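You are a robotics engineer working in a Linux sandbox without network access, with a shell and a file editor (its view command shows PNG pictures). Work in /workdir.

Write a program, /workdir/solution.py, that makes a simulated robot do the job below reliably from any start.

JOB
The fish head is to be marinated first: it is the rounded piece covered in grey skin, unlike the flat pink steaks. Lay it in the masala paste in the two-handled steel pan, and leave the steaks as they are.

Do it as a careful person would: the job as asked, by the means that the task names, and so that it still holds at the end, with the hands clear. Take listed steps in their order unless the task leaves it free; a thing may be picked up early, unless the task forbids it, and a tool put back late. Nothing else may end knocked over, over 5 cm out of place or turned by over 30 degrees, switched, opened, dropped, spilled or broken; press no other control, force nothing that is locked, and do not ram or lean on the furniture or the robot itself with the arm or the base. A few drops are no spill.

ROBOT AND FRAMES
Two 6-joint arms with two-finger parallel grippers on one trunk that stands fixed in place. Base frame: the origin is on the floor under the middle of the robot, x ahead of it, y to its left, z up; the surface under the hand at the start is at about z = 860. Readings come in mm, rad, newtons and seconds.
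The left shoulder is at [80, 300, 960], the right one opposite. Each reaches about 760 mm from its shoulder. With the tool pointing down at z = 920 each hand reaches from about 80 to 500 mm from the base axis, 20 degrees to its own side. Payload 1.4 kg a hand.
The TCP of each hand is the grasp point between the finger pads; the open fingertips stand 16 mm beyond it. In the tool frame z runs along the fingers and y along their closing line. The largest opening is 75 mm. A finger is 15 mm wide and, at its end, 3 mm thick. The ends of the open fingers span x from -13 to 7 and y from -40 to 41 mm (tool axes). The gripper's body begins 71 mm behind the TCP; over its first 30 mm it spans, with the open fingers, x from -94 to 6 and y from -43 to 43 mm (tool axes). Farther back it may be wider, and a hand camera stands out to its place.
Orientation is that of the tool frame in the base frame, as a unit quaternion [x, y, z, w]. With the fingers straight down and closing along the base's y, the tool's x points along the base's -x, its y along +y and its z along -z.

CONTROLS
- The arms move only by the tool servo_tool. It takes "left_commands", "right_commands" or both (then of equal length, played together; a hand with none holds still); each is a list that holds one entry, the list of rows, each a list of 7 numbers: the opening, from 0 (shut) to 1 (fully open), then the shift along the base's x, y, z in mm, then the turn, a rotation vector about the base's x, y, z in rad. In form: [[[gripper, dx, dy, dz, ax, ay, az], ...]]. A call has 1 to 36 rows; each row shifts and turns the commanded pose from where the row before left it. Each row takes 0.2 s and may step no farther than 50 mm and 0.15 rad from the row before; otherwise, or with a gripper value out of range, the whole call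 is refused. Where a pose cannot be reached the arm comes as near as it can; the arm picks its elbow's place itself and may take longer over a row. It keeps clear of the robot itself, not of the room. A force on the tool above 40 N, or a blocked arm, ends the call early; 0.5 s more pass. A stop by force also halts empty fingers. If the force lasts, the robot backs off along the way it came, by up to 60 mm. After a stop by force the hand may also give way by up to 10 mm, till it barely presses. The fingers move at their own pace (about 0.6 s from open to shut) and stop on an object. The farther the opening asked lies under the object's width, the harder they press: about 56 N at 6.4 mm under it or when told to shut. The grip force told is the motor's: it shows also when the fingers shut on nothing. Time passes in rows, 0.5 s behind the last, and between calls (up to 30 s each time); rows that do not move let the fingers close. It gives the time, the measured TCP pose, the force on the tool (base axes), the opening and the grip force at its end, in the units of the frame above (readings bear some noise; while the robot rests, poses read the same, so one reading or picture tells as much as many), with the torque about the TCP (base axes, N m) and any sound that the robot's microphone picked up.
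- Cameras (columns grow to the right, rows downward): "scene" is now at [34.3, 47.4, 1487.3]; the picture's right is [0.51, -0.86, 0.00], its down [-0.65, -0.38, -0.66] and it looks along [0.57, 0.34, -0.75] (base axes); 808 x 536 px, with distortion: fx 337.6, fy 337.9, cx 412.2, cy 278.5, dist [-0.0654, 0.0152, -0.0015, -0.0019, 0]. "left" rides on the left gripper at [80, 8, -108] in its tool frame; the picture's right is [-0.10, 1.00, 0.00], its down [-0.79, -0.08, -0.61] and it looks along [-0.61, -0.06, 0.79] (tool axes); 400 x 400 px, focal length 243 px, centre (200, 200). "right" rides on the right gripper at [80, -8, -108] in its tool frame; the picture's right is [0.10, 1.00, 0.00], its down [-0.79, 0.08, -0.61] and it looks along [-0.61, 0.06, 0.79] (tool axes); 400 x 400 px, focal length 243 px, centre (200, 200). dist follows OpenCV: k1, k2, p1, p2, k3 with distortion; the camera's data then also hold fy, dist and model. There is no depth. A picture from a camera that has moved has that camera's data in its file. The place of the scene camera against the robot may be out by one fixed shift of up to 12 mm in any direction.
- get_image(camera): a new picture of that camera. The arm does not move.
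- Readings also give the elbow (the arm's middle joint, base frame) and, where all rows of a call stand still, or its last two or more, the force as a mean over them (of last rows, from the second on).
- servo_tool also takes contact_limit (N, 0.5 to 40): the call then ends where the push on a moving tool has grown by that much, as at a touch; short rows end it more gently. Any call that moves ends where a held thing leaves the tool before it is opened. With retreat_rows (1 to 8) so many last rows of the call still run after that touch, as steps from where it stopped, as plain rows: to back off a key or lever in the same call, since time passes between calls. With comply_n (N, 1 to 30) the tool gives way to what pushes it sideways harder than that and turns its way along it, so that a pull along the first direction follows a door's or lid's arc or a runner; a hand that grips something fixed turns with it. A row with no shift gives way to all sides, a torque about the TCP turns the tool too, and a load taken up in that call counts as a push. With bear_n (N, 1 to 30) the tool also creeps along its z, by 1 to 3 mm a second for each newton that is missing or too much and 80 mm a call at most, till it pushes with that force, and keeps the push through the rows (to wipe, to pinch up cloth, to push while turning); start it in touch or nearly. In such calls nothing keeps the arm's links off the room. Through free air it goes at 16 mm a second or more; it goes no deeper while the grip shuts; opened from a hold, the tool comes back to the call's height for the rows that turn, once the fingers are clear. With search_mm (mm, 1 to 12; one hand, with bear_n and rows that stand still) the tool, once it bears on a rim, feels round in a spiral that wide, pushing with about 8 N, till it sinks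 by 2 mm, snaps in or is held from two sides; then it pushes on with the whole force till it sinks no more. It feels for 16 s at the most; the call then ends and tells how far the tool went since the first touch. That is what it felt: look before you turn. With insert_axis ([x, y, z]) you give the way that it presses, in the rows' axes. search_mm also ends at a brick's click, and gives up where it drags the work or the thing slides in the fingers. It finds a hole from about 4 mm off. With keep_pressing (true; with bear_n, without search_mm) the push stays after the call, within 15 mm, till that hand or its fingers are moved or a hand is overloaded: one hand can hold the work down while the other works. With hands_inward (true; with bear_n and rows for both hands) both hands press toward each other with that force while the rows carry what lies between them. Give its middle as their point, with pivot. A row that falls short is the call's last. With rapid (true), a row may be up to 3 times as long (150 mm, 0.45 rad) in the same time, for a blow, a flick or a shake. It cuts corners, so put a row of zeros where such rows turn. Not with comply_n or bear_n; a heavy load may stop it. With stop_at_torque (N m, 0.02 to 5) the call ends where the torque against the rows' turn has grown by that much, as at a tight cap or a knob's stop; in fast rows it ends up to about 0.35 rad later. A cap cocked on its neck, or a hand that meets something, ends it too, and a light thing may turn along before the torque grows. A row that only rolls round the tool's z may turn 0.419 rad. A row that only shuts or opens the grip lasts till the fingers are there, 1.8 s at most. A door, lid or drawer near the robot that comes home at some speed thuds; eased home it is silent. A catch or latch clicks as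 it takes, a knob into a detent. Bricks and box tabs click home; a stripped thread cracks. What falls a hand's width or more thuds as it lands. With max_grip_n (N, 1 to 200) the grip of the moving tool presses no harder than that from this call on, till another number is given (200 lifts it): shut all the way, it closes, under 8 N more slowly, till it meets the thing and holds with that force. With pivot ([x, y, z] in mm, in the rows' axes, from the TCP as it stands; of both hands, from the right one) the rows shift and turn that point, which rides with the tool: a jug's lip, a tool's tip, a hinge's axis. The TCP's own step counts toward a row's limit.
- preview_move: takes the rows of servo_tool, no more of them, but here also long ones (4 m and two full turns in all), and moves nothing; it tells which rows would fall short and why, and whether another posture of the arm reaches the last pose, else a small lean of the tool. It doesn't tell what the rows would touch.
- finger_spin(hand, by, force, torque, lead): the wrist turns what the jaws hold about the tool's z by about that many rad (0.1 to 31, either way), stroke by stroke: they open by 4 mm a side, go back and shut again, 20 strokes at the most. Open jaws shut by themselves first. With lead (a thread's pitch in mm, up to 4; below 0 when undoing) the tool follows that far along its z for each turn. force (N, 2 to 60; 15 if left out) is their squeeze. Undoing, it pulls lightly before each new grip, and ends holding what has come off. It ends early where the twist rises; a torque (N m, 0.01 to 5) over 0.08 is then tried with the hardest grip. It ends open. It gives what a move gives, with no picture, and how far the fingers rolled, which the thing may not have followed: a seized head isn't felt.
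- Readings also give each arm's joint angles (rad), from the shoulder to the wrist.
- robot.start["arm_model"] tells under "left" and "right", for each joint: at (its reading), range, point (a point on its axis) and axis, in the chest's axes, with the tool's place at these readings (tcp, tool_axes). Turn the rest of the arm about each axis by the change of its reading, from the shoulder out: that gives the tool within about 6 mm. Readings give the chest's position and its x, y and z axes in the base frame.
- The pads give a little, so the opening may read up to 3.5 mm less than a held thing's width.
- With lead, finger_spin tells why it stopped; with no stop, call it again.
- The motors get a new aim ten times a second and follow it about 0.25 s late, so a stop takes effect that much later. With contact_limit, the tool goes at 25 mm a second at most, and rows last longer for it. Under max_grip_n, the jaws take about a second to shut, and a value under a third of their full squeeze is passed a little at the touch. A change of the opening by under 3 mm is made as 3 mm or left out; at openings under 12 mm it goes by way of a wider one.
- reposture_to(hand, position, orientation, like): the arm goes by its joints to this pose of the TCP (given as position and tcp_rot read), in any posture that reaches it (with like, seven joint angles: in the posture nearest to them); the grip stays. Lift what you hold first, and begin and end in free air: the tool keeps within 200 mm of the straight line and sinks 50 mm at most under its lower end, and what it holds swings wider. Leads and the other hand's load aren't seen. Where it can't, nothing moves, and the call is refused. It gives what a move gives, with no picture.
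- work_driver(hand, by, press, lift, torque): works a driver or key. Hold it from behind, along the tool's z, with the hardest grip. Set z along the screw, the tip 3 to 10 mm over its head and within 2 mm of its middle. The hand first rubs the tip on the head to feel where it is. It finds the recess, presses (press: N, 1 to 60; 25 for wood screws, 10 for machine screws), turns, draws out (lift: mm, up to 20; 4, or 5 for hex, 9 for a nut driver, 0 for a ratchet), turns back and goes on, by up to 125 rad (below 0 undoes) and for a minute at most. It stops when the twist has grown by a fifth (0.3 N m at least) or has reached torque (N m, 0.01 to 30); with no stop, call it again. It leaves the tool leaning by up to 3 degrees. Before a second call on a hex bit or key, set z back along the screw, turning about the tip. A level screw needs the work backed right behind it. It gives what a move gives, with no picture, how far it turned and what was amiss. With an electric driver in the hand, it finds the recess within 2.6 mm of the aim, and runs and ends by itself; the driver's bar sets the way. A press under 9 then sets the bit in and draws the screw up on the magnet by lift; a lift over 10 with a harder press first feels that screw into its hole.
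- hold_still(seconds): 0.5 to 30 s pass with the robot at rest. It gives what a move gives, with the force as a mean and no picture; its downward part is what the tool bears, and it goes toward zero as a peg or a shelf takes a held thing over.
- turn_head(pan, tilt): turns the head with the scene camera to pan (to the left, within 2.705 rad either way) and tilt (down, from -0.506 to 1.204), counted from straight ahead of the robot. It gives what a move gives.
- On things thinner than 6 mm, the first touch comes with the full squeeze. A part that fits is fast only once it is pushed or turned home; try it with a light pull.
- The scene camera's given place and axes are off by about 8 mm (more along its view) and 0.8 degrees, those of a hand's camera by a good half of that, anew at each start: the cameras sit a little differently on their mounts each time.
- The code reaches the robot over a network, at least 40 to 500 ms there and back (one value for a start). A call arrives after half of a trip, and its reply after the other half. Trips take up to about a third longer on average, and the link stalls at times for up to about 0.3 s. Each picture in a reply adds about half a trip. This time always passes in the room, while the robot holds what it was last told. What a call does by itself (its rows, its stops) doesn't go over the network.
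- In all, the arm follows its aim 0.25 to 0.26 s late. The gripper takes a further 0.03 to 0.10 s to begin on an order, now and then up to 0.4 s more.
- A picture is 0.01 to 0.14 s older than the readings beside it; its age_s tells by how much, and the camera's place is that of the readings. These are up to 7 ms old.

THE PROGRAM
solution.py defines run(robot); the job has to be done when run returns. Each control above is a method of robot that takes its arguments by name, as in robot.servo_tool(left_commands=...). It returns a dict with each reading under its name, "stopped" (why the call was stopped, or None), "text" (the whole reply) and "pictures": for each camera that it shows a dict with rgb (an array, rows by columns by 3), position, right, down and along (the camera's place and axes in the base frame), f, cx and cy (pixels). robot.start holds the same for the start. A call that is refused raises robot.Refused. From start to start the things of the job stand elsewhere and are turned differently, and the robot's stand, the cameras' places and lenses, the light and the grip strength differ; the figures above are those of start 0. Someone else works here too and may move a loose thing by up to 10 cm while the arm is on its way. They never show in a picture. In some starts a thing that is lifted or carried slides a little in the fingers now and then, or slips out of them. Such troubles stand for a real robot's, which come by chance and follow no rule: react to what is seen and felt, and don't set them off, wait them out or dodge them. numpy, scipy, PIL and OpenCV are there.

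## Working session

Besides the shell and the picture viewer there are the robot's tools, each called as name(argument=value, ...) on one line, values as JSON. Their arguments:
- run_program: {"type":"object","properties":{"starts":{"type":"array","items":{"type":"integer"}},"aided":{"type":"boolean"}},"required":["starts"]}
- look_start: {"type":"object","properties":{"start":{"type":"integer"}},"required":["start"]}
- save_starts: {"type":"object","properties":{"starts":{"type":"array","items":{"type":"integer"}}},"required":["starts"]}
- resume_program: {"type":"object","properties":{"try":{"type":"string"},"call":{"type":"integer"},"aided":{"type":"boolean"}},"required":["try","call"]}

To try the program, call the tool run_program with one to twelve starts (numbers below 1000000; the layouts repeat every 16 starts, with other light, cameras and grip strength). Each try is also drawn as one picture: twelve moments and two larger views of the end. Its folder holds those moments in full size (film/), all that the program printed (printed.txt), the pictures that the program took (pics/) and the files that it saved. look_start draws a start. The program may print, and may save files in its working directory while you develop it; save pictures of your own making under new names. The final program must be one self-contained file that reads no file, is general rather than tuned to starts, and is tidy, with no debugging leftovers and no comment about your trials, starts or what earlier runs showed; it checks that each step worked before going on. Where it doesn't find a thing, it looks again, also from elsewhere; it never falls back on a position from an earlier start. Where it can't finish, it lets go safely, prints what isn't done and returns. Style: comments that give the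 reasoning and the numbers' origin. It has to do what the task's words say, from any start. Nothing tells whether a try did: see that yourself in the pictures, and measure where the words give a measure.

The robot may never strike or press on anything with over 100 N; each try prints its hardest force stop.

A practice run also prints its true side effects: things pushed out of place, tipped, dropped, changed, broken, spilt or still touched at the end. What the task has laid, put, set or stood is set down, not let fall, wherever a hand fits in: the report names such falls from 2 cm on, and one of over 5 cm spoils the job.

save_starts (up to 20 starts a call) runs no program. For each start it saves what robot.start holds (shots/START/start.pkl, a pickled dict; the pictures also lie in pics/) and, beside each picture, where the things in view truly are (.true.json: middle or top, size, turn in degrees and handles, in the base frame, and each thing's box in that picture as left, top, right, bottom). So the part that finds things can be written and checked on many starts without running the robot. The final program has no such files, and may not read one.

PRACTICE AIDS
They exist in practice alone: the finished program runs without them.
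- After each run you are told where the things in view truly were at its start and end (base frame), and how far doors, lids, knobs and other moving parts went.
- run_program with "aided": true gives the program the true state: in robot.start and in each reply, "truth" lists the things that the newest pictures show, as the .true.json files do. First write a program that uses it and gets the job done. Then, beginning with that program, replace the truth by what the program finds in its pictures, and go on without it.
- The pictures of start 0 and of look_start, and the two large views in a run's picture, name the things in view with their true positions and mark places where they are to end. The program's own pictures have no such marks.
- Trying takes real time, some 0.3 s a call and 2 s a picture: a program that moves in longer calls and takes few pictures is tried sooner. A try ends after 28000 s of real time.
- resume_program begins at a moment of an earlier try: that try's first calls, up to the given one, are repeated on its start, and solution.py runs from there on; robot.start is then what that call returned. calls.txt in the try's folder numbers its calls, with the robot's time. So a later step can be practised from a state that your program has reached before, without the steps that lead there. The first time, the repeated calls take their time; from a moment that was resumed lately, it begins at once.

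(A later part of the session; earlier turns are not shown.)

View /workdir/view/m.png

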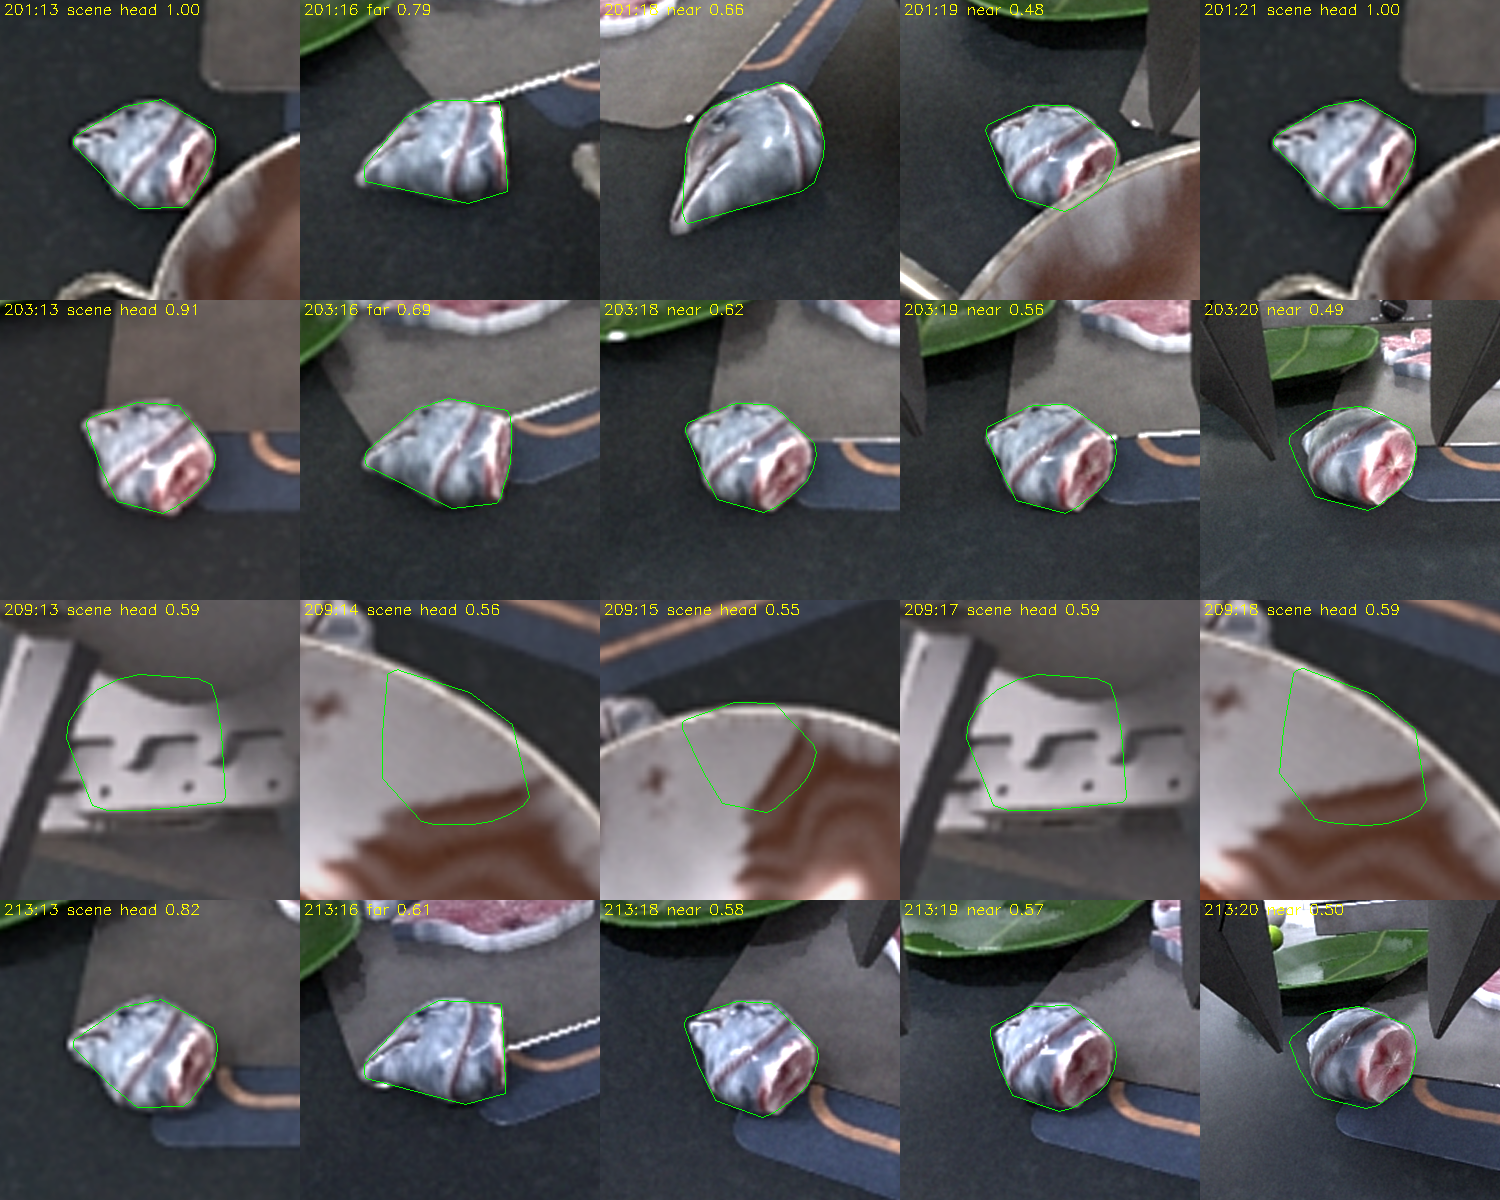

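```bash
cd /workdir/dev; wc -l src.py; cat src.py | sed -n 1,420p
```

```text
774 src.py
"""Lay the fish head in the masala paste in the two-handled pan."""
from collections import namedtuple
from itertools import product

import cv2
import numpy as np
from scipy.optimize import minimize
from scipy.spatial import ConvexHull, cKDTree
from scipy.spatial.transform import Rotation
from dbg import D  #DBG

UP = np.array([0.0, 0.0, 1.0])
COUNTER_Z = 860.0
HEAD_Z = COUNTER_Z + 17
HEAD_SECTIONS = np.array([[-22, 0.5, 0, 18.5, 17, 0.0], [-1, 2, 1, 26, 17, 0.3],
                          [14, 3.5, 1, 18, 13, 0.3], [34, 6, -4, 2, 3, 0.0]])
HEAD_BELLY = 14.0
RIM_RADIUS, RIM_HEIGHT = 103.5, 72.0
PASTE_RADIUS, PASTE_HEIGHT, FLOOR_HEIGHT = 50.0, 9.0, 4.0
FULL_GAP = 75.0
CAMERA = np.array([80.0, 0.0, -108.0])
FINGER_OUTLINE = np.array([[-43, 0, -30], [-12, 0, 16], [7, 0, 16], [3, 6, -10], [-2, 24, -40.0]])
GRIP_N = 6
DRAW = 28.0
CARRY_Z = COUNTER_Z + 160
ELBOW_LEAST, ELBOW_EASY = 0.58, 0.78
HEAD_SURE, HEAD_LIKELY, HEAD_NEAR = 0.7, 0.6, 0.5
PAN_SEEN, PAN_THERE = 0.6, 0.42
GAZES = (0.0, 0.45, -0.45)
ATTEMPTS = 8

Pose = namedtuple("Pose", "position rotation")
Head = namedtuple("Head", "score centre heading")
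Pan = namedtuple("Pan", "foot heading filled gaze seen_at")
Load = namedtuple("Load", "arm in_hand way_in gap")


    """A step has not worked, so the job goes on from a fresh look."""


# ---------------------------------------------------------------- geometry

def turn(rotvec):
    return Rotation.from_rotvec(rotvec).as_matrix()


def rotvec(matrix):
    return Rotation.from_matrix(matrix).as_rotvec()


def unit(v):
    return v / np.linalg.norm(v, axis=-1, keepdims=True)


def level(azimuth):
    return np.stack([np.cos(azimuth), np.sin(azimuth), np.zeros_like(azimuth)], -1)


def ramp(x, zero, one):
    return np.clip((x - zero) / (one - zero), 0, 1)


def circle(radius, height, n):
    return radius * level(np.linspace(0, 2 * np.pi, n, endpoint=False)) + height * UP


def grid(half, step):
    """Level offsets that fill a square."""
    g = np.arange(-int(half / step), int(half / step) + 1) * float(step)
    return np.stack(np.meshgrid(g, g, 0.0), -1).reshape(-1, 3)


def attitude(azimuth, tilt, roll=0.0):
    """The tool's rotation with the fingers tilted from straight down toward an azimuth."""
    angles = np.stack(np.broadcast_arrays(azimuth, np.pi - np.radians(tilt), np.radians(roll)), -1)
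    return Rotation.from_euler("ZYZ", angles).as_matrix()


def between(a, b, n):
    """n poses evenly spaced from a to b, without a itself."""
    part = np.arange(1, n + 1)[:, None] / n
    return Pose(a.position + part * (b.position - a.position), turn(part * rotvec(b.rotation @ a.rotation.T)) @ a.rotation)


def placed(pose, points):
    """Points of the tool frame in the base frame, for one pose or many."""
    return pose.position[..., None, :] + points @ np.swapaxes(pose.rotation, -1, -2)


def resample(line, n):
    """n evenly spaced points on a line of pixels, and the line's normals there."""
    length = np.r_[0, np.cumsum(np.linalg.norm(np.diff(line, axis=0), axis=1))]
    at = np.linspace(0, length[-1], n + 1)
    ends = np.stack([np.interp(at, length, c) for c in line.T], -1)
    return (ends[1:] + ends[:-1]) / 2, unit(np.diff(ends, axis=0) + 1e-9)[:, ::-1] * [1, -1]


def maximise(score, start, steps):
    """The best score near start and where it is; steps give each variable's scale."""
    n = len(start)
    best = minimize(lambda x: -score(start + x * steps), np.zeros(n), method="Nelder-Mead",
                    options=dict(initial_simplex=np.vstack([np.zeros(n), np.eye(n)]), xatol=0.05, fatol=1e-4))
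    return -best.fun, start + best.x * steps


# ---------------------------------------------------------------- seeing

def white_of(picture):
    """The colour of white: the mean of the brightest pixels that are not burnt out."""
    rgb = picture["rgb"].astype(np.float32)
    usable = rgb[rgb.max(2) < 250]
    return usable[usable.mean(1) >= np.percentile(usable.mean(1), 85)].mean(0)


class View:
    """One picture with its camera, and maps of the colours that matter."""

    def __init__(self, picture, white=None, blur=1.0):
        self.position = np.array(picture["position"], float)
        self.axes = np.array([picture["right"], picture["down"], picture["along"]], float)
        self.focal = np.array([picture["f"], picture.get("fy", picture["f"])])
        self.middle = np.array([picture["cx"], picture["cy"]])
        self.dist = np.array(picture.get("dist", np.zeros(5)), float)
        rgb = picture["rgb"].astype(np.float32)
        self.size = np.array(rgb.shape[1::-1])
        self.white = white_of(picture) if white is None else white
        image = cv2.GaussianBlur(rgb / self.white, (0, 0), 0.8 * blur)
        log = np.log(image + 0.02)
        red, blue, light = log[..., 0] - log[..., 1], log[..., 2] - log[..., 1], image.mean(2)
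        self.light = light
        self.flesh = ramp(red, 0.08, 0.2) * ramp(blue, -0.25, -0.1) * ramp(light, 0.15, 0.3)
        self.skin = ramp(red, 0.12, 0.03) * ramp(red, -0.3, -0.2) * ramp(blue, -0.05, 0.03) * ramp(light, 0.25, 0.5)
        self.paste = ramp(red, 0.35, 0.55) * ramp(blue, -0.15, -0.35)
        self.green = ramp(red, -0.1, -0.2) * ramp(blue, -0.1, -0.25)
        layers = np.dstack([light, 1.5 * (image[..., 0] - image[..., 1]), 1.5 * (image[..., 2] - image[..., 1])])
        gy, gx = np.gradient(blur * layers, axis=(0, 1)) / (cv2.GaussianBlur(light, (0, 0), 8 * blur) + 0.06)[..., None]
        self.slope = gx[..., 0].copy(), gy[..., 0].copy()
        self.tensor = (gx * gx).sum(2), (gx * gy).sum(2), (gy * gy).sum(2)

    def project(self, points):
        local = (points - self.position) @ self.axes.T
        x, y = np.moveaxis(np.clip(local[..., :2] / np.maximum(local[..., 2:], 1), -3, 3), -1, 0)
        k1, k2, p1, p2, k3 = self.dist
        r = x * x + y * y
        g = 1 + r * (k1 + r * (k2 + r * k3))
        bent = [x * g + 2 * p1 * x * y + p2 * (r + 2 * x * x), y * g + p1 * (r + 2 * y * y) + 2 * p2 * x * y]
        return np.stack(bent, -1) * self.focal + self.middle

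    def sight(self, pixel):
        xy = cv2.undistortPoints(((pixel - self.middle) / self.focal).reshape(1, 1, 2), np.eye(3), self.dist)
        return unit(xy.ravel() @ self.axes[:2] + self.axes[2])

    def at_height(self, point, z):
        """Where the line of sight through a point has that height."""
        return self.position + (point - self.position) * (z - self.position[2]) / (point[2] - self.position[2])

    def shows(self, points):
        pixels = self.project(points)
        return np.all((pixels >= 0) & (pixels < self.size), -1)

    @staticmethod
    def sample(layer, pixels):
        rows = pixels.astype(np.float32).reshape(-1, *pixels.shape[-2:])
        return cv2.remap(layer, rows, None, cv2.INTER_LINEAR).reshape(pixels.shape[:-1])

    def edge(self, pixels, normals):
        """How well each pixel lies on an edge with that normal: near 1 if sharp, 0 if flat or mottled."""
        xx, xy, yy = (self.sample(layer, pixels) for layer in self.tensor)
        nx, ny = normals[..., 0], normals[..., 1]
        across = np.maximum(xx * nx * nx + 2 * xy * nx * ny + yy * ny * ny, 0)
        along = np.maximum(xx + yy - across, 0)
        return (np.sqrt(across) - np.sqrt(along)) / (np.sqrt(xx + yy) + 0.08)

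    def brightening(self, pixels, normals):
        """Like edge, but only where it gets brighter along the normal."""
        gx, gy = (self.sample(layer, pixels) for layer in self.slope)
        return np.maximum(gx * normals[..., 0] + gy * normals[..., 1], 0) / (np.hypot(gx, gy) + 0.1)


def head_shape():
    """The head's sections as rings of points, and its skin as points with their areas along the normal."""
    x, y, z, width, height, skew = HEAD_SECTIONS.T[..., None]
    c, s = circle(1, 0, 16).T[:2]
    rings = np.stack([x - skew * width * c, y + width * c, np.maximum(z + height * s, -HEAD_BELLY)], -1)
    hull = ConvexHull(rings.reshape(-1, 3))
    corners, normals = hull.points[hull.simplices], hull.equations[:, :3]
    areas = np.linalg.norm(np.cross(corners[:, 1] - corners[:, 0], corners[:, 2] - corners[:, 0]), axis=1) / 2
    skin = normals[:, 0] > -0.99
    return rings, corners.mean(1)[skin], (normals * areas[:, None])[skin]


HEAD_RINGS, SKIN_POINTS, SKIN_AREAS = head_shape()
CUT_POINTS = np.vstack([HEAD_RINGS[0, ::2] * [1, 0.35, 0.35], HEAD_RINGS[0, 1::2] * [1, 0.7, 0.7]])
CUT_AREA = np.pi * HEAD_SECTIONS[0, 3] * HEAD_SECTIONS[0, 4]
ALL_HEADINGS = np.radians(np.arange(0, 360, 30))


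def head_outline(view, centre, heading):
    pixels = view.project(centre + HEAD_RINGS.reshape(-1, 3) @ turn(UP * heading).T)
    return cv2.convexHull(pixels.astype(np.float32))[:, 0]


def head_score(view, centre, heading, shifts=np.zeros((1, 2))):
    spin = turn(UP * heading)
    toward = unit(view.position - centre) @ spin
    middle, ring, skin, cut = (view.project(centre + p @ spin.T)
                               for p in (np.zeros(3), HEAD_RINGS[0], SKIN_POINTS, CUT_POINTS))
    shifts = shifts[:, None]
    hull = head_outline(view, centre, heading)
    outline, normals = resample(np.vstack([hull, hull[:1]]), 48)
    cut_rim, cut_normals = resample(np.vstack([ring, ring[:1]]), 24)
    share = 0.35 * ramp(-toward[0], 0.1, 0.5)
    edges = ((1 - share) * view.edge(outline + shifts, normals).mean(1)
             + share * view.edge(cut_rim + shifts, cut_normals).mean(1))
    areas = SKIN_AREAS @ toward
    skin, areas = skin[areas > 0] + shifts, areas[areas > 0]
    grey = (view.sample(view.skin, skin) - view.sample(view.flesh, skin)) @ areas
    grey -= view.sample(view.skin, middle + 1.2 * (outline - middle) + shifts).mean(1) * areas.sum()
    cut_area = max(-toward[0], 0) * CUT_AREA
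    pink = view.sample(view.flesh, cut + shifts).mean(1) * cut_area
    return edges + 0.5 * (grey + pink) / (areas.sum() + cut_area)


def fit_head(view, places, headings, slack=15.0):
    """The best fit of the head within about 20 mm of any of the places."""
    rough = []
    for place in places[view.shows(places)]:
        shifts = grid(21, 3.5)[:, :2] * view.focal / ((place - view.position) @ view.axes[2])
        scores = np.array([head_score(view, place, heading, shifts) for heading in headings])
        i, j = np.unravel_index(scores.argmax(), scores.shape)
        centre = view.position + np.linalg.norm(place - view.position) * view.sight(view.project(place) + shifts[j])
        rough.append(Head(scores[i, j], centre, headings[i]))
    fits = [Head(0.0, places[0], 0.0)]
    for _, centre, heading in sorted(rough, key=lambda head: -head.score)[:4]:
        sight = unit(centre - view.position)
        side = unit(np.cross(sight, UP))
        axes = np.array([side, np.cross(sight, side), sight])
        score, x = maximise(lambda x: head_score(view, centre + x[:3] @ axes, heading + x[3])[0] - 0.01 * (x[2] / slack) ** 2,
                            np.zeros(4), [1.5, 1.5, 0.4 * slack, 0.15])
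        fits.append(Head(score, centre + x[:3] @ axes, heading + x[3]))
    return max(fits, key=lambda head: head.score)


def search_head(view, places):
    """The best fit of the head, however it is turned, at the greyest spots among the places."""
    inside, around = (view.sample(view.skin, view.project(places[:, None] + points)).mean(1)
                      for points in (grid(24, 6), circle(65, 0, 24)))
    return fit_head(view, places[np.argsort(0.7 * around - inside)[:40]], ALL_HEADINGS)


def neighbours(view, head):
    """Where steaks and the platter lie around the head, as offsets from its centre."""
    outline = head_outline(view, head.centre, head.heading)
    found = [[500.0, 0.0]]
    for layer, height in ((view.flesh * ramp(view.light, 0.3, 0.45), 4), (view.green, 10)):
        offsets = grid(90, 3)
        pixels = view.project(head.centre + offsets + height * UP)
        coloured = view.sample(cv2.medianBlur(layer, 5), pixels) > 0.6
        found += [offset[:2] for offset, pixel in zip(offsets[coloured], pixels[coloured])
                  if cv2.pointPolygonTest(outline, tuple(pixel), True) < -3]
    return np.array(found)


def handle_points(outward=0.0):
    """Both handles of a pan that stands at the origin with them along x."""
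    a = np.linspace(-1.3, 1.3, 11)
    loop = np.stack([108 + (30 + outward) * np.cos(a), (29 + outward) * np.sin(a), RIM_HEIGHT + 3 + 15 * np.cos(a)], -1)
    return np.vstack([loop, loop * [-1, -1, 1]])


RIM_POINTS = circle(RIM_RADIUS, RIM_HEIGHT, 90)
PASTE_POINTS = np.vstack([circle(r * PASTE_RADIUS, PASTE_HEIGHT, 12) for r in (0.5, 0.75, 0.95)])


def pan_score(view, feet, lean=(0, 0)):
    feet, spin = np.reshape(feet, (-1, 1, 3)), turn([*lean, 0])
    rim = view.project(feet + RIM_POINTS @ spin.T)
    inward = unit(np.roll(rim, -1, 1) - np.roll(rim, 1, 1) + 1e-9)[..., ::-1] * [1, -1]
    paste = view.sample(view.paste, view.project(feet + PASTE_POINTS))
    return view.brightening(rim, inward).mean(1) + 0.2 * paste.mean(1)


def fit_pan(view, around, reach, lean=0.0):
    """The score and the foot of the best fit of the pan within reach of a place."""
    feet = around + grid(reach, 8)
    paste = view.sample(view.paste, view.project(feet[:, None] + PASTE_POINTS)).mean(1)
    feet = feet[np.argsort(-paste)[:1000]]
    feet = np.vstack([feet + d * unit(feet - view.position) for d in range(-32, 33, 8)])
    rough = []
    for leaning in sorted(set(product((-lean, 0.0, lean), repeat=2))):
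        scores = pan_score(view, feet, leaning)
        rough += [(scores[i], np.r_[feet[i], leaning]) for i in np.argsort(-scores)[:6]]
    score, x = max((maximise(lambda x: pan_score(view, x[:3], x[3:])[0], start, np.array([2, 2, 4, lean / 3, lean / 3]))
                    for _, start in sorted(rough, key=lambda fit: -fit[0])[:8]), key=lambda fit: fit[0])
    D.p('lean', np.degrees(x[3:]))  #DBG
    return score, x[:3]


def handle_heading(view, foot):
    """How the pan is turned: the handles are thin loops, brighter than what lies beside them."""
    headings = np.radians(np.arange(0, 180, 3))
    poses = Pose(foot, turn(UP * headings[:, None]))
    inner, on, outer = (view.sample(view.light, view.project(placed(poses, handle_points(d)))) for d in (-9, 0, 9))
    return headings[np.clip(on - np.maximum(inner, outer), 0, 0.3).mean(1).argmax()]


def fish_in_paste(view, foot):
    """The area of the paste, in square mm, that is covered by skin or flesh."""
    offsets = grid(PASTE_RADIUS, 2)
    offsets = offsets[np.linalg.norm(offsets, axis=1) < PASTE_RADIUS - 5]
    return 4 * view.sample(view.skin + view.flesh, view.project(foot + PASTE_HEIGHT * UP + offsets)).sum()


def camera_error(view, pose, gap):
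    """By how much the hand camera must be shifted, in the tool frame, to see the fingers where they are."""
    def score(shift):
        total = 0
        for side in (1, -1):
            outline = (FINGER_OUTLINE + [0, gap / 2, 0]) * [1, side, 1] - shift
            pixels, normals = resample(view.project(placed(pose, outline)), 60)
            total += view.brightening(pixels, side * normals).mean() / 2
        return total

    steps = np.array(list(product(range(-10, 11, 2), range(-10, 11, 2), range(-18, 19, 6))))
    best, shift = maximise(score, max(steps @ view.axes @ pose.rotation, key=score), np.ones(3))
    D.p('calib', best, shift)  #DBG
    return shift if best > 0.35 else None


# ---------------------------------------------------------------- moving

class Arm:
    """One arm: its kinematics, its readings and what it was last told."""

    JOINTS = [0, 1, 3, 4, 5, 6]

    def __init__(self, robot, side):
        self.robot, self.side = robot, side
        model, chest = robot.start["arm_model"][side], np.array(robot.start["chest position"])
        self.axes = unit(np.array(model["axis"])[self.JOINTS])
        self.points = np.array(model["point"])[self.JOINTS] + chest
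        self.zero = np.array(model["at"])[self.JOINTS]
        self.low, self.high = np.array(model["range"])[self.JOINTS].T + [[0.04], [-0.04]]
        self.low[2] = ELBOW_LEAST
        self.tool = Pose(model["tcp"] + chest, turn(rotvec(np.transpose(model["tool_axes"]))))
        self.home = Pose(self.points[0] * [1, 1.1, 0] + [240, 0, CARRY_Z], attitude(0.0, 15))
        self.read(robot.start)
        camera = robot.start["pictures"][side]
        self.mount = Pose((camera["position"] - self.pose.position) @ self.pose.rotation,
                          np.array([camera["right"], camera["down"], camera["along"]]) @ self.pose.rotation)
        self.aim, self.opening = self.pose, 1.0
        self.way_out = []
        self.camera_shift = self.white = None

    def read(self, reply):
        self.pose = Pose(np.array(reply[self.side + "_position"]), Rotation.from_quat(reply[self.side + "_tcp_rot"]).as_matrix())
        self.angles = np.array(reply[self.side + "_joint angles"])[self.JOINTS]
        self.gap = reply[self.side + "_finger_gap"]

    def azimuth(self, point):
        return np.arctan2(point[1] - self.points[0, 1], point[0] - self.points[0, 0])

    def forward(self, angles):
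        """The tool's poses for rows of joint angles, with each joint's point and axis."""
        spin, shift = np.tile(np.eye(3), (len(angles), 1, 1)), np.zeros((len(angles), 3))
        points, axes = [], []
        for axis, point, angle in zip(self.axes, self.points, (angles - self.zero).T):
            points.append(spin @ point + shift)
            axes.append(spin @ axis)
            spin = spin @ turn(angle[:, None] * axis)
            shift = points[-1] - spin @ point
        return Pose(spin @ self.tool.position + shift, spin @ self.tool.rotation), np.stack(points, 1), np.stack(axes, 1)

    def nearest(self, poses):
        """The reachable poses nearest to these and their joint angles, by damped least squares."""
        lever = 200.0
        angles = np.tile(np.clip(self.angles, self.low, self.high), (len(poses.position), 1))
        for _ in range(20):
            now, points, axes = self.forward(angles)
            error = np.hstack([poses.position - now.position, lever * rotvec(poses.rotation @ now.rotation.swapaxes(1, 2))])
            effect = np.dstack([np.cross(axes, now.position[:, None] - points), lever * axes])
            for _ in range(3):
                step = np.linalg.solve(effect @ effect.swapaxes(1, 2) + 25 * np.eye(6), effect @ error[..., None])[..., 0]
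                effect[((angles <= self.low) & (step < 0)) | ((angles >= self.high) & (step > 0))] = 0
            angles = np.clip(angles + step / np.maximum(np.abs(step).max(1, keepdims=True) / 0.3, 1), self.low, self.high)
        return self.forward(angles)[0], angles

    def strain(self, poses):
        """0 for poses reached with an easy elbow, 1 at the straightest allowed, infinite beyond reach."""
        got, angles = self.nearest(poses)
        reached = ((np.linalg.norm(got.position - poses.position, axis=1) < 0.5)
                   & (np.linalg.norm(rotvec(got.rotation @ poses.rotation.swapaxes(1, 2)), axis=1) < 0.005))
        return np.where(reached, ramp(angles[:, 2], ELBOW_EASY, ELBOW_LEAST), np.inf)

    def backed_off(self, position, azimuth, tilt):
        """The pose at a position, or as little nearer to the robot as an easy elbow needs."""
        positions = position - np.arange(0, 200, 4)[:, None] * level(azimuth)
        rotations = np.tile(attitude(azimuth, tilt), (len(positions), 1, 1))
        return Pose(positions[self.strain(Pose(positions, rotations)).argmin()], rotations[0])

    def least_tilted(self, position, azimuth, tilt, roll=0.0):
        """The pose at a position with this tilt, or with as little more as an easy elbow needs."""
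        rotations = attitude(azimuth, np.arange(tilt, 75, 2.0), roll)
        return Pose(position, rotations[self.strain(Pose(np.tile(position, (len(rotations), 1)), rotations)).argmin()])

    def send(self, rows, **options):
        reply = self.robot.servo_tool(**{self.side + "_commands": [rows]}, **options)
        self.read(reply)
        for row in rows:
            self.aim = Pose(self.aim.position + row[1:4], turn(row[4:]) @ self.aim.rotation)
        D.move(self, reply)  #DBG
        if reply["stopped"] or "out of reach" in reply["text"]:
            self.aim = self.pose
        if reply["stopped"]:
            raise Again(f"the {self.side} arm was {reply['stopped']}")

    def move(self, goal, step=35.0):
        """Go straight to a pose by at most step mm a row."""
        n = max(np.linalg.norm(goal.position - self.aim.position) / step,
```

```bash
cd /workdir/dev; sed -n 420,780p src.py; cat dbg.py; cat build.py; cat x_drop.py
```

```text
        n = max(np.linalg.norm(goal.position - self.aim.position) / step,
                np.linalg.norm(rotvec(goal.rotation @ self.aim.rotation.T)) / 0.1)
        rows, last = [], self.aim
        for pose in map(Pose, *self.nearest(between(self.aim, goal, int(n) + 1))[0]):
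            shift, spin = pose.position - last.position, rotvec(pose.rotation @ last.rotation.T)
            parts = int(max(np.linalg.norm(shift) / 49, np.linalg.norm(spin) / 0.148)) + 1
            rows += [[self.opening, *(np.r_[shift, spin] / parts).tolist()]] * parts
            last = pose
        rows += [[self.opening] + [0] * 6] * 2
        for first in range(0, len(rows), 36):
            self.send(rows[first:first + 36])

    def enter(self, goal, step=35.0):
        """Move, and remember the way so that it can be gone back."""
        self.way_out.append(self.aim)
        self.move(goal, step)

    def settle(self, goal):
        """Close the gap that the joints' friction leaves; return how wide it stays."""
        for _ in range(4):
            miss = goal.position - self.pose.position
            if np.linalg.norm(miss) < 2.5:
                break
            lead = self.aim.position + 0.7 * miss - goal.position
            lead *= min(1, 15 / np.linalg.norm(lead))
            self.move(Pose(goal.position + lead, turn(0.5 * rotvec(goal.rotation @ self.pose.rotation.T)) @ self.aim.rotation), 4)
        D.p('miss', goal.position - self.pose.position)  #DBG
        return np.linalg.norm(goal.position - self.pose.position)

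    def set_gap(self, gap):
        """Work the fingers gently, with the arm at rest."""
        self.opening = gap / FULL_GAP
        if gap == 0:
            self.send([[0] * 7] * 6, max_grip_n=GRIP_N)
        else:
            self.send([[opening] + [0] * 6 for opening in np.linspace(self.gap / FULL_GAP, self.opening, 6)[1:].clip(0, 1).tolist()])

    def holds(self):
        return self.opening == 0 and self.gap > 12

    def look(self, gain=1.0, blur=1.0):
        picture = D.pic(self.robot.get_image(camera=self.side), self)["pictures"][self.side]  #DBG
        #REL picture = self.robot.get_image(camera=self.side)["pictures"][self.side]
        if self.white is None:
            self.white = white_of(picture)
        view = View(picture, self.white / gain, blur)
        rotation = view.axes.T @ self.mount.rotation
        if self.camera_shift is None and not self.holds():
            self.camera_shift = camera_error(View(picture), Pose(view.position - rotation @ self.mount.position, rotation), self.gap)
        if self.camera_shift is not None:
            view.position += rotation @ self.camera_shift
        return view

    def rise(self):
        """Go straight up to the carrying height."""
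        x, y, z = self.aim.rotation[:, 2]
        tilt = np.degrees(np.arccos(min(-z, 1)))
        self.move(self.least_tilted(self.aim.position * [1, 1, 0] + CARRY_Z * UP, 0.0, tilt))

    def withdraw(self):
        """Go back the way the hand came, and home if it is empty; a stop on the way is tried again."""
        for _ in range(4):
            try:
                while self.way_out:
                    self.move(self.way_out[-1], 15)
                    self.way_out.pop()
                if self.aim.position[2] < CARRY_Z - 50:
                    self.rise()
                if not self.holds():
                    self.move(self.home)
                return
            except (Again, self.robot.Refused) as trouble:
                print(f"While drawing back: {trouble}")


# ---------------------------------------------------------------- planning

def hand_spheres(gap):
    """The hand as spheres in the tool frame: x, y, z and radius."""
    finger = np.array([[-3, 1, 8, 10], [-12, 4, -12, 13], [-10, 12, -38, 14], [-35, 8, -38, 14],
                       [-10, 14, -60, 14], [-40, 12, -60, 16], [-70, 10, -60, 16]]) + [0, gap / 2, 0, 0]
    body = [[x, y, -86, 21] for x in (-10, -44, -78) for y in (-28, 0, 28)] + [[-44, 0, z, 36] for z in (-120, -160)]
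    stalk = [[x, y, -117, 8] for x in range(0, 70, 12) for y in (-8, 8)] + [[87, y, -117, 18] for y in (-8, 8)]
    return np.vstack([finger, finger * [1, -1, 1, 1], body, stalk])


def pan_clearance(pan, poses, gap):
    """How far the hand stays from the pan's wall, rim and handles at each pose."""
    wall = [circle(PASTE_RADIUS + (RIM_RADIUS - PASTE_RADIUS) * f ** 0.7, RIM_HEIGHT * f, 72) for f in (0.4, 0.55, 0.7, 0.85, 1)]
    points = pan.foot + np.vstack(wall + [handle_points(3) @ turn(UP * pan.heading).T])
    spheres = hand_spheres(gap)
    return (cKDTree(points).query(placed(poses, spheres[:, :3]))[0] - spheres[:, 3]).min(-1)


Grasp = namedtuple("Grasp", "cost weakness azimuth tilt offset gap")


def plan_grasp(arm, head, pan, around):
    yaw, tilt, short = np.array(list(product(np.radians(np.arange(-45, 46, 5)), np.arange(14, 65, 2.0), range(5, 27, 3)))).T
    azimuth = arm.azimuth(head.centre) + yaw
    ahead, aside, rotation = level(azimuth), level(azimuth + np.pi / 2), attitude(azimuth, tilt)
    droop = np.clip(head.centre[2] - HEAD_Z, -10, 30)
    height = np.maximum(7, -3 - (rotation @ CAMERA)[:, 2] - 0.2 * droop)
    across = HEAD_RINGS.reshape(-1, 3) @ turn(UP * head.heading).T @ aside.T
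    gap = np.minimum(np.ptp(across, axis=0) + 14, FULL_GAP)
    offset = aside * (across.max(0) + across.min(0))[:, None] / 2 - ahead * short[:, None] + UP * height[:, None]
    tips = np.stack([offset + ahead * along + side * aside * (gap[:, None] / 2 + 2)
                     for along in (-15, 0, 17) for side in (1, -1)], 1)
    room = cKDTree(around).query(tips[..., :2])[0].min(1)
    poses = Pose(head.centre + offset, rotation)
    clear = np.min([pan_clearance(pan, Pose(poses.position + rise * UP - back * ahead, rotation), FULL_GAP)
                    for back, rise in ((0, 0), (20, 30), (45, 60), (80, 100))], 0)
    askew = np.degrees(np.arcsin(np.abs(np.sin(azimuth - head.heading))))
    weakness = ((short - 5) / 6) ** 2 + ((height - 7) / 2.5) ** 2
    cost = (weakness + (askew / 25) ** 2 + (yaw / 0.7) ** 2 + tilt / 40
            + (np.maximum(14 - room, 0) / 5) ** 2 + (np.maximum(30 - clear, 0) / 10) ** 2)
    cost += np.where(clear < 3, np.inf, 2.5 * arm.strain(poses) ** 2)
    i = cost.argmin()
    D.p('grasp', arm.side, cost[i], 'weak', weakness[i], 'yaw', np.degrees(yaw[i]), 'tilt', tilt[i], 'short', short[i], 'h', height[i], 'gap', gap[i], 'room', room[i], 'clear', clear[i], 'strain', arm.strain(poses)[i])  #DBG
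    return Grasp(cost[i], weakness[i], azimuth[i], tilt[i], offset[i], gap[i])


def worth_drawing(arm, head, pan, around, grasp):
    """Whether a weak grip had better only draw the head nearer, for a full grip afterwards."""
    if grasp.weakness < 1.5:
        return False
    step = DRAW * level(grasp.azimuth)
    end = Pose(head.centre + grasp.offset - step, attitude(grasp.azimuth, grasp.tilt))
    nearer = plan_grasp(arm, head._replace(centre=head.centre - step), pan, around + step[:2])
    D.p('draw clear', pan_clearance(pan, end, FULL_GAP))  #DBG
    return pan_clearance(pan, end, FULL_GAP) > 10 and nearer.cost < grasp.cost - 1


Laying = namedtuple("Laying", "cost azimuth tilt roll offset")


def plan_laying(arm, pan, in_hand, gap):
    yaw, tilt, roll, short = np.array(list(product(np.radians([-30, -15, 0, 15, 30]), np.arange(0, 50, 3.0),
                                                   np.arange(-90, 91, 15.0), (0, 10, 20, 30)))).T
    azimuth = arm.azimuth(pan.foot) + yaw
    rotation = attitude(azimuth, tilt, roll)
    upright = (rotation @ in_hand.rotation)[:, 2]
    lowest = -(upright @ HEAD_RINGS.reshape(-1, 3).T).min(1)
    height = FLOOR_HEIGHT + (lowest + HEAD_BELLY) / 2
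    offset = UP * height[:, None] - level(azimuth) * short[:, None] - rotation @ in_hand.position
    poses = Pose(pan.foot + offset, rotation)
    clear = pan_clearance(pan, poses, gap)
    cost = ((np.arccos(upright[:, 2].clip(-1, 1)) / 0.5) ** 2 + (short / 12) ** 2 + (yaw / 0.6) ** 2 + (roll / 90) ** 2
            + (np.maximum(24 - clear, 0) / 6) ** 2)
    cost += np.where(clear < 3, np.inf, 2.5 * arm.strain(poses) ** 2)
    i = cost.argmin()
    D.p('laying', arm.side, cost[i], 'yaw', np.degrees(yaw[i]), 'tilt', tilt[i], 'roll', roll[i], 'short', short[i], 'h', height[i], 'clear', clear[i], 'lean', np.degrees(np.arccos(upright[i, 2])))  #DBG
    return Laying(cost[i], azimuth[i], tilt[i], roll[i], offset[i])


# ---------------------------------------------------------------- the job

class Job:
    def __init__(self, robot):
        self.robot = robot
        self.arms = [Arm(robot, "left"), Arm(robot, "right")]
        self.gaze = self.load = self.unfit = None
        self.scene_error = np.zeros(3)

    def scene(self, gaze):
        if gaze != self.gaze:
            self.robot.turn_head(pan=gaze, tilt=0.85)
            self.gaze = gaze
        return View(D.pic(self.robot.get_image(camera="scene"))["pictures"]["scene"])  #DBG
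        #REL return View(self.robot.get_image(camera="scene")["pictures"]["scene"])

    def find_pan(self):
        for gaze in GAZES:
            view = self.scene(gaze)
            score, seen_at = fit_pan(view, np.array([550, 0, COUNTER_Z]), 600)
            D.p('scene pan', score, seen_at, 'cover', fish_in_paste(view, seen_at))  #DBG
            if score > PAN_SEEN:
                foot = view.at_height(seen_at + RIM_HEIGHT * UP, COUNTER_Z + RIM_HEIGHT) - RIM_HEIGHT * UP
                return Pan(foot, handle_heading(view, seen_at), fish_in_paste(view, seen_at) > 800, gaze, seen_at)
        raise Again("the pan is not to be seen")

    def check_pan(self, pan):
        score = pan_score(self.scene(pan.gaze), pan.seen_at + grid(8, 2)).max()
        D.p('pan there', score)  #DBG
        if score < PAN_THERE:
            raise Again("the pan is no longer where it stood")

    def find_head(self, pan):
        places = np.array([550, 0, HEAD_Z]) + grid(600, 40)
        places = places[(places[:, 0] > 250) & (places[:, 0] < 900)]
        head = Head(0.0, None, 0.0)
        for gaze in GAZES:
            view = self.scene(gaze)
            seen = search_head(view, places)
            D.p('scene head', *seen)  #DBG
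            if seen.score > head.score:
                head = seen._replace(centre=view.at_height(seen.centre, HEAD_Z))
            if head.score > HEAD_SURE:
                break
        if head.score < HEAD_LIKELY:
            raise Again("the fish head is not to be seen")
        return head

    def choose_arm(self, head, pan):
        def stretch(arm):
            to_head, to_pan = (np.linalg.norm((point - arm.points[0])[:2]) for point in (head.centre, pan.foot))
            return max(to_head, to_pan + 80) + 60 * (arm is self.unfit)

        return min(self.arms, key=stretch)

    def plan(self, planner, arm, *things):
        plan = planner(arm, *things)
        if plan.cost == np.inf:
            self.unfit = arm
            raise Again(f"the {arm.side} hand finds no pose for the {type(plan).__name__.lower()}")
        return plan

    def measure_pan(self, arm, pan):
        azimuth = arm.azimuth(pan.foot)
        arm.move(arm.least_tilted(pan.foot * [1, 1, 0] - 90 * level(azimuth) + CARRY_Z * UP, azimuth, 30))
        score, foot = fit_pan(arm.look(blur=3), pan.foot, 60, lean=0.06)
        D.p('hand pan', score, foot, 'was', pan.foot)  #DBG
        self.check_pan(pan)
        if score < PAN_SEEN:
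            raise Again("the hand camera does not show the pan")
        self.scene_error = pan.foot - foot
        return pan._replace(foot=foot)

    def spot_head(self, arm, guess):
        azimuth = arm.azimuth(guess)
        arm.move(arm.backed_off(guess - 170 * level(azimuth) + 160 * UP, azimuth, 40))
        view = arm.look()
        head = search_head(view, guess + grid(120, 40))
        D.p('far', *head)  #DBG
        if head.score < HEAD_LIKELY or np.linalg.norm(head.centre - guess) > 70:
            raise Again("the hand camera does not show the fish head where it lay")
        return head, neighbours(view, head)

    def track(self, arm, head, doubt):
        """See the head again from where the hand is now, and blend that with what was known."""
        view = arm.look(gain=3)
        sight = head.centre - view.position
        doubt = doubt + np.eye(3) * 3 ** 2
        seen = fit_head(view, head.centre[None], [head.heading], np.sqrt(unit(sight) @ doubt @ unit(sight)))
        D.p('near', *seen)  #DBG
        if seen.score < HEAD_NEAR:
            raise Again("the fish head is no longer where it lay")
        gain = doubt @ np.linalg.inv(doubt + np.eye(3) * 1.5 ** 2 + np.outer(sight, sight) * 0.03 ** 2)
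        return Head(seen.score, head.centre + gain @ (seen.centre - head.centre), (head.heading + seen.heading) / 2), doubt - gain @ doubt

    def pick(self, pan):
        guess = self.find_head(pan)
        arm = self.choose_arm(guess, pan)
        arm.set_gap(FULL_GAP)
        pan = self.measure_pan(arm, pan)
        head, around = self.spot_head(arm, guess.centre - self.scene_error)
        self.check_pan(pan)
        doubt = np.eye(3) * 10 ** 2
        for back, rise in ((75, 110), (35, 55)):
            grasp = self.plan(plan_grasp, arm, head, pan, around)
            position = head.centre + grasp.offset - back * level(grasp.azimuth) + rise * UP
            arm.enter(arm.backed_off(position, grasp.azimuth, max(grasp.tilt - rise / 10, 20)), 20)
            head, doubt = self.track(arm, head, doubt)
        grasp = self.plan(plan_grasp, arm, head, pan, around)
        ahead, rotation = level(grasp.azimuth), attitude(grasp.azimuth, grasp.tilt)
        D.keep('around', around)  #DBG
        draw = worth_drawing(arm, head, pan, around, grasp)
        arm.set_gap(grasp.gap)
        arm.enter(arm.backed_off(head.centre + grasp.offset + 25 * UP - 20 * ahead, grasp.azimuth, grasp.tilt), 12)
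        arm.move(Pose(head.centre + grasp.offset, rotation), 6)
        head, doubt = self.track(arm, head, doubt)
        D.p('head', *head)  #DBG
        if arm.settle(Pose(head.centre + grasp.offset, rotation)) > 10:
            raise Again("the fingers do not get down around the fish head")
        arm.look()  #DBG
        arm.set_gap(0)
        arm.look()  #DBG
        if not arm.holds():
            arm.set_gap(grasp.gap)
            raise Again("the fingers have shut on nothing")
        if draw:
            try:
                arm.move(Pose(arm.pose.position - DRAW * ahead + 12 * UP, arm.aim.rotation), 4)
                arm.look()  #DBG
            finally:
                arm.set_gap(grasp.gap)
                arm.look()  #DBG
            raise Again("the fish head lay too far off for a full grip and has been drawn nearer")
        in_hand = Pose((head.centre - arm.pose.position) @ arm.pose.rotation, arm.pose.rotation.T @ turn(UP * head.heading))
        self.load = Load(arm, in_hand, arm.way_out + [arm.aim], grasp.gap)
        arm.withdraw()
        arm.look()  #DBG

    def check_load(self):
        if not self.load.arm.holds():
            raise Again("the fish head has slipped out of the fingers")

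    def lay(self, pan):
        arm, gap = self.load.arm, 62
        pan = pan._replace(foot=pan.foot - self.scene_error)
        laying = self.plan(plan_laying, arm, pan, self.load.in_hand, gap)
        spot, bearing = pan.foot + laying.offset, (laying.azimuth, laying.tilt, laying.roll)
        for rise, step in ((CARRY_Z - spot[2], 25), (45, 15), (0, 6)):
            self.check_load()
            self.check_pan(pan)
            arm.enter(arm.least_tilted(spot + rise * UP, *bearing) if rise else Pose(spot, attitude(*bearing)), step)
        if arm.settle(Pose(spot, attitude(*bearing))) > 15:
            raise Again("the hand does not get down into the pan")
        arm.look()  #DBG
        self.check_pan(pan)
        arm.set_gap(gap)
        arm.look()  #DBG
        del arm.way_out[:-2]

    def put_back(self):
        arm = self.load.arm
        try:
            for pose in self.load.way_in:
                arm.enter(pose, 10)
        except (Again, self.robot.Refused) as trouble:
            print(f"While putting the fish head back: {trouble}")
        arm.set_gap(self.load.gap)
        arm.withdraw()

    def withdraw(self):
        for arm in self.arms:
            arm.withdraw()
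        if self.load and not self.load.arm.holds():
            self.load = None

    def run(self):
        why = "the fish head does not stay in the paste"
        for attempts_left in range(ATTEMPTS, -1, -1):
            self.withdraw()
            try:
                pan = self.find_pan()
                if pan.filled and not self.load:
                    print("Done: the fish head lies in the paste.")
                    return
                if attempts_left:
                    if not self.load:
                        self.pick(pan)
                    self.lay(pan)
            except (Again, self.robot.Refused) as trouble:
                why = trouble
                print(f"Looking again: {trouble}.")
        if self.load:
            self.put_back()
        print(f"Not done: the fish head is not laid in the paste, as {why}.")


def run(robot):
    try: Job(robot).run()  #DBG
    finally: D.save()  #DBG
    #REL Job(robot).run()
import numpy as _np, pickle as _pk
from scipy.spatial.transform import Rotation as _R
class _D:
    def __init__(s): s.f=None; s.log=[]; s.on=False; s.first={}
    def p(s,*a):
        if not s.on: return
        if s.f is None: s.f=open('log.txt','w')
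        o=[]
        for x in a:
            if isinstance(x,str): o.append(x)
            elif x is None: o.append('None')
            elif _np.ndim(x)==0: o.append('%.2f'%x if abs(x)<10 else '%.0f'%x)
            else: o.append('['+' '.join('%.1f'%v if abs(v)<30 else '%.0f'%v for v in _np.ravel(x))+']')
        print(*o,file=s.f,flush=True)
    def move(s,a,r):
        h=a.side; s.log.append(dict(kind='move',side=h,aim=tuple(a.aim),pose=tuple(a.pose),r={k:v for k,v in r.items() if k!='pictures'}))
        s.p(' mv',h[0],r['t'],a.aim.position,'err',a.pose.position-a.aim.position,'el',a.angles[2],'gap',a.gap,'F',r[h+'_ft_force'],(r['stopped'] or '')[:120],'OOR' if 'out of reach' in r['text'] else '',*[l for l in r['text'].split('\n') if 'sound' in l or 'heard' in l])
    def pic(s,r,a=None):
        n=sum(e['kind']=='pic' for e in s.log)
        s.log.append(dict(kind='pic',r=r,side=a.side if a else 'scene',pose=tuple(a.pose) if a else None,gap=a.gap if a else None))
        s.p(' pic',str(n),a.side if a else 'scene',*[t.get('centre') for t in r.get('truth',[]) if t['name'] in('fish head','kadai pan')],*s.moved(r))
        return r
    def moved(s,r):
        o=[]
        for t in r.get('truth',[]):
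            if 'centre' in t and t['name'] not in('fish head',):
                c=_np.array(t['centre']); k=s.first.setdefault(t['name'],[]); d=[_np.linalg.norm(c-x) for x in k]
                if not d or (min(d)>25 and 'steak' in t['name']): k.append(c)
                elif min(d)>1.5: o+=['MOVED',t['name'],c-k[int(_np.argmin(d))]]
        return o
    def keep(s,k,v): s.log.append(dict(kind=k,v=v))
    def save(s): _pk.dump(s.log,open('log.pkl','wb'))
D=_D()
import sys,re
s=open('/workdir/dev/src.py').read()
if len(sys.argv)>1 and sys.argv[1]=='rel':
    s=''.join(l.replace('#REL ','') for l in s.splitlines(True) if not l.rstrip().endswith('#DBG'))
else:
    s=s.replace('from dbg import D  #DBG',open('/workdir/dev/dbg.py').read()+'D.on=True')
    if len(sys.argv)>1: s+='\n'+open(sys.argv[1]).read()
open('/workdir/solution.py','w').write(s)
_lay = Job.lay
def lay(self, pan):
    if getattr(self, 'dropped', False): return _lay(self, pan)
    self.dropped = True
    rng = np.random.default_rng(int(abs(sum(self.robot.start['left_position']) * 10 + self.robot.start['pictures']['scene']['f'] * 100)))
    arm = self.load.arm; w = self.load.way_in; k = rng.integers(0, 2); f = rng.uniform()
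    a, b = w[k], w[k + 1]
    p = a.position + f * (b.position - a.position) + [0, rng.uniform(-40, 10) * (1 if arm.side == 'left' else -1), 0]
    az = arm.azimuth(p)
    arm.enter(arm.least_tilted(p, az, rng.uniform(25, 60), rng.uniform(-50, 50)))
    D.p('DROP', p)
    arm.set_gap(60)
    raise Again('dropped on purpose')
Job.lay = lay
ATTEMPTS = 4
```

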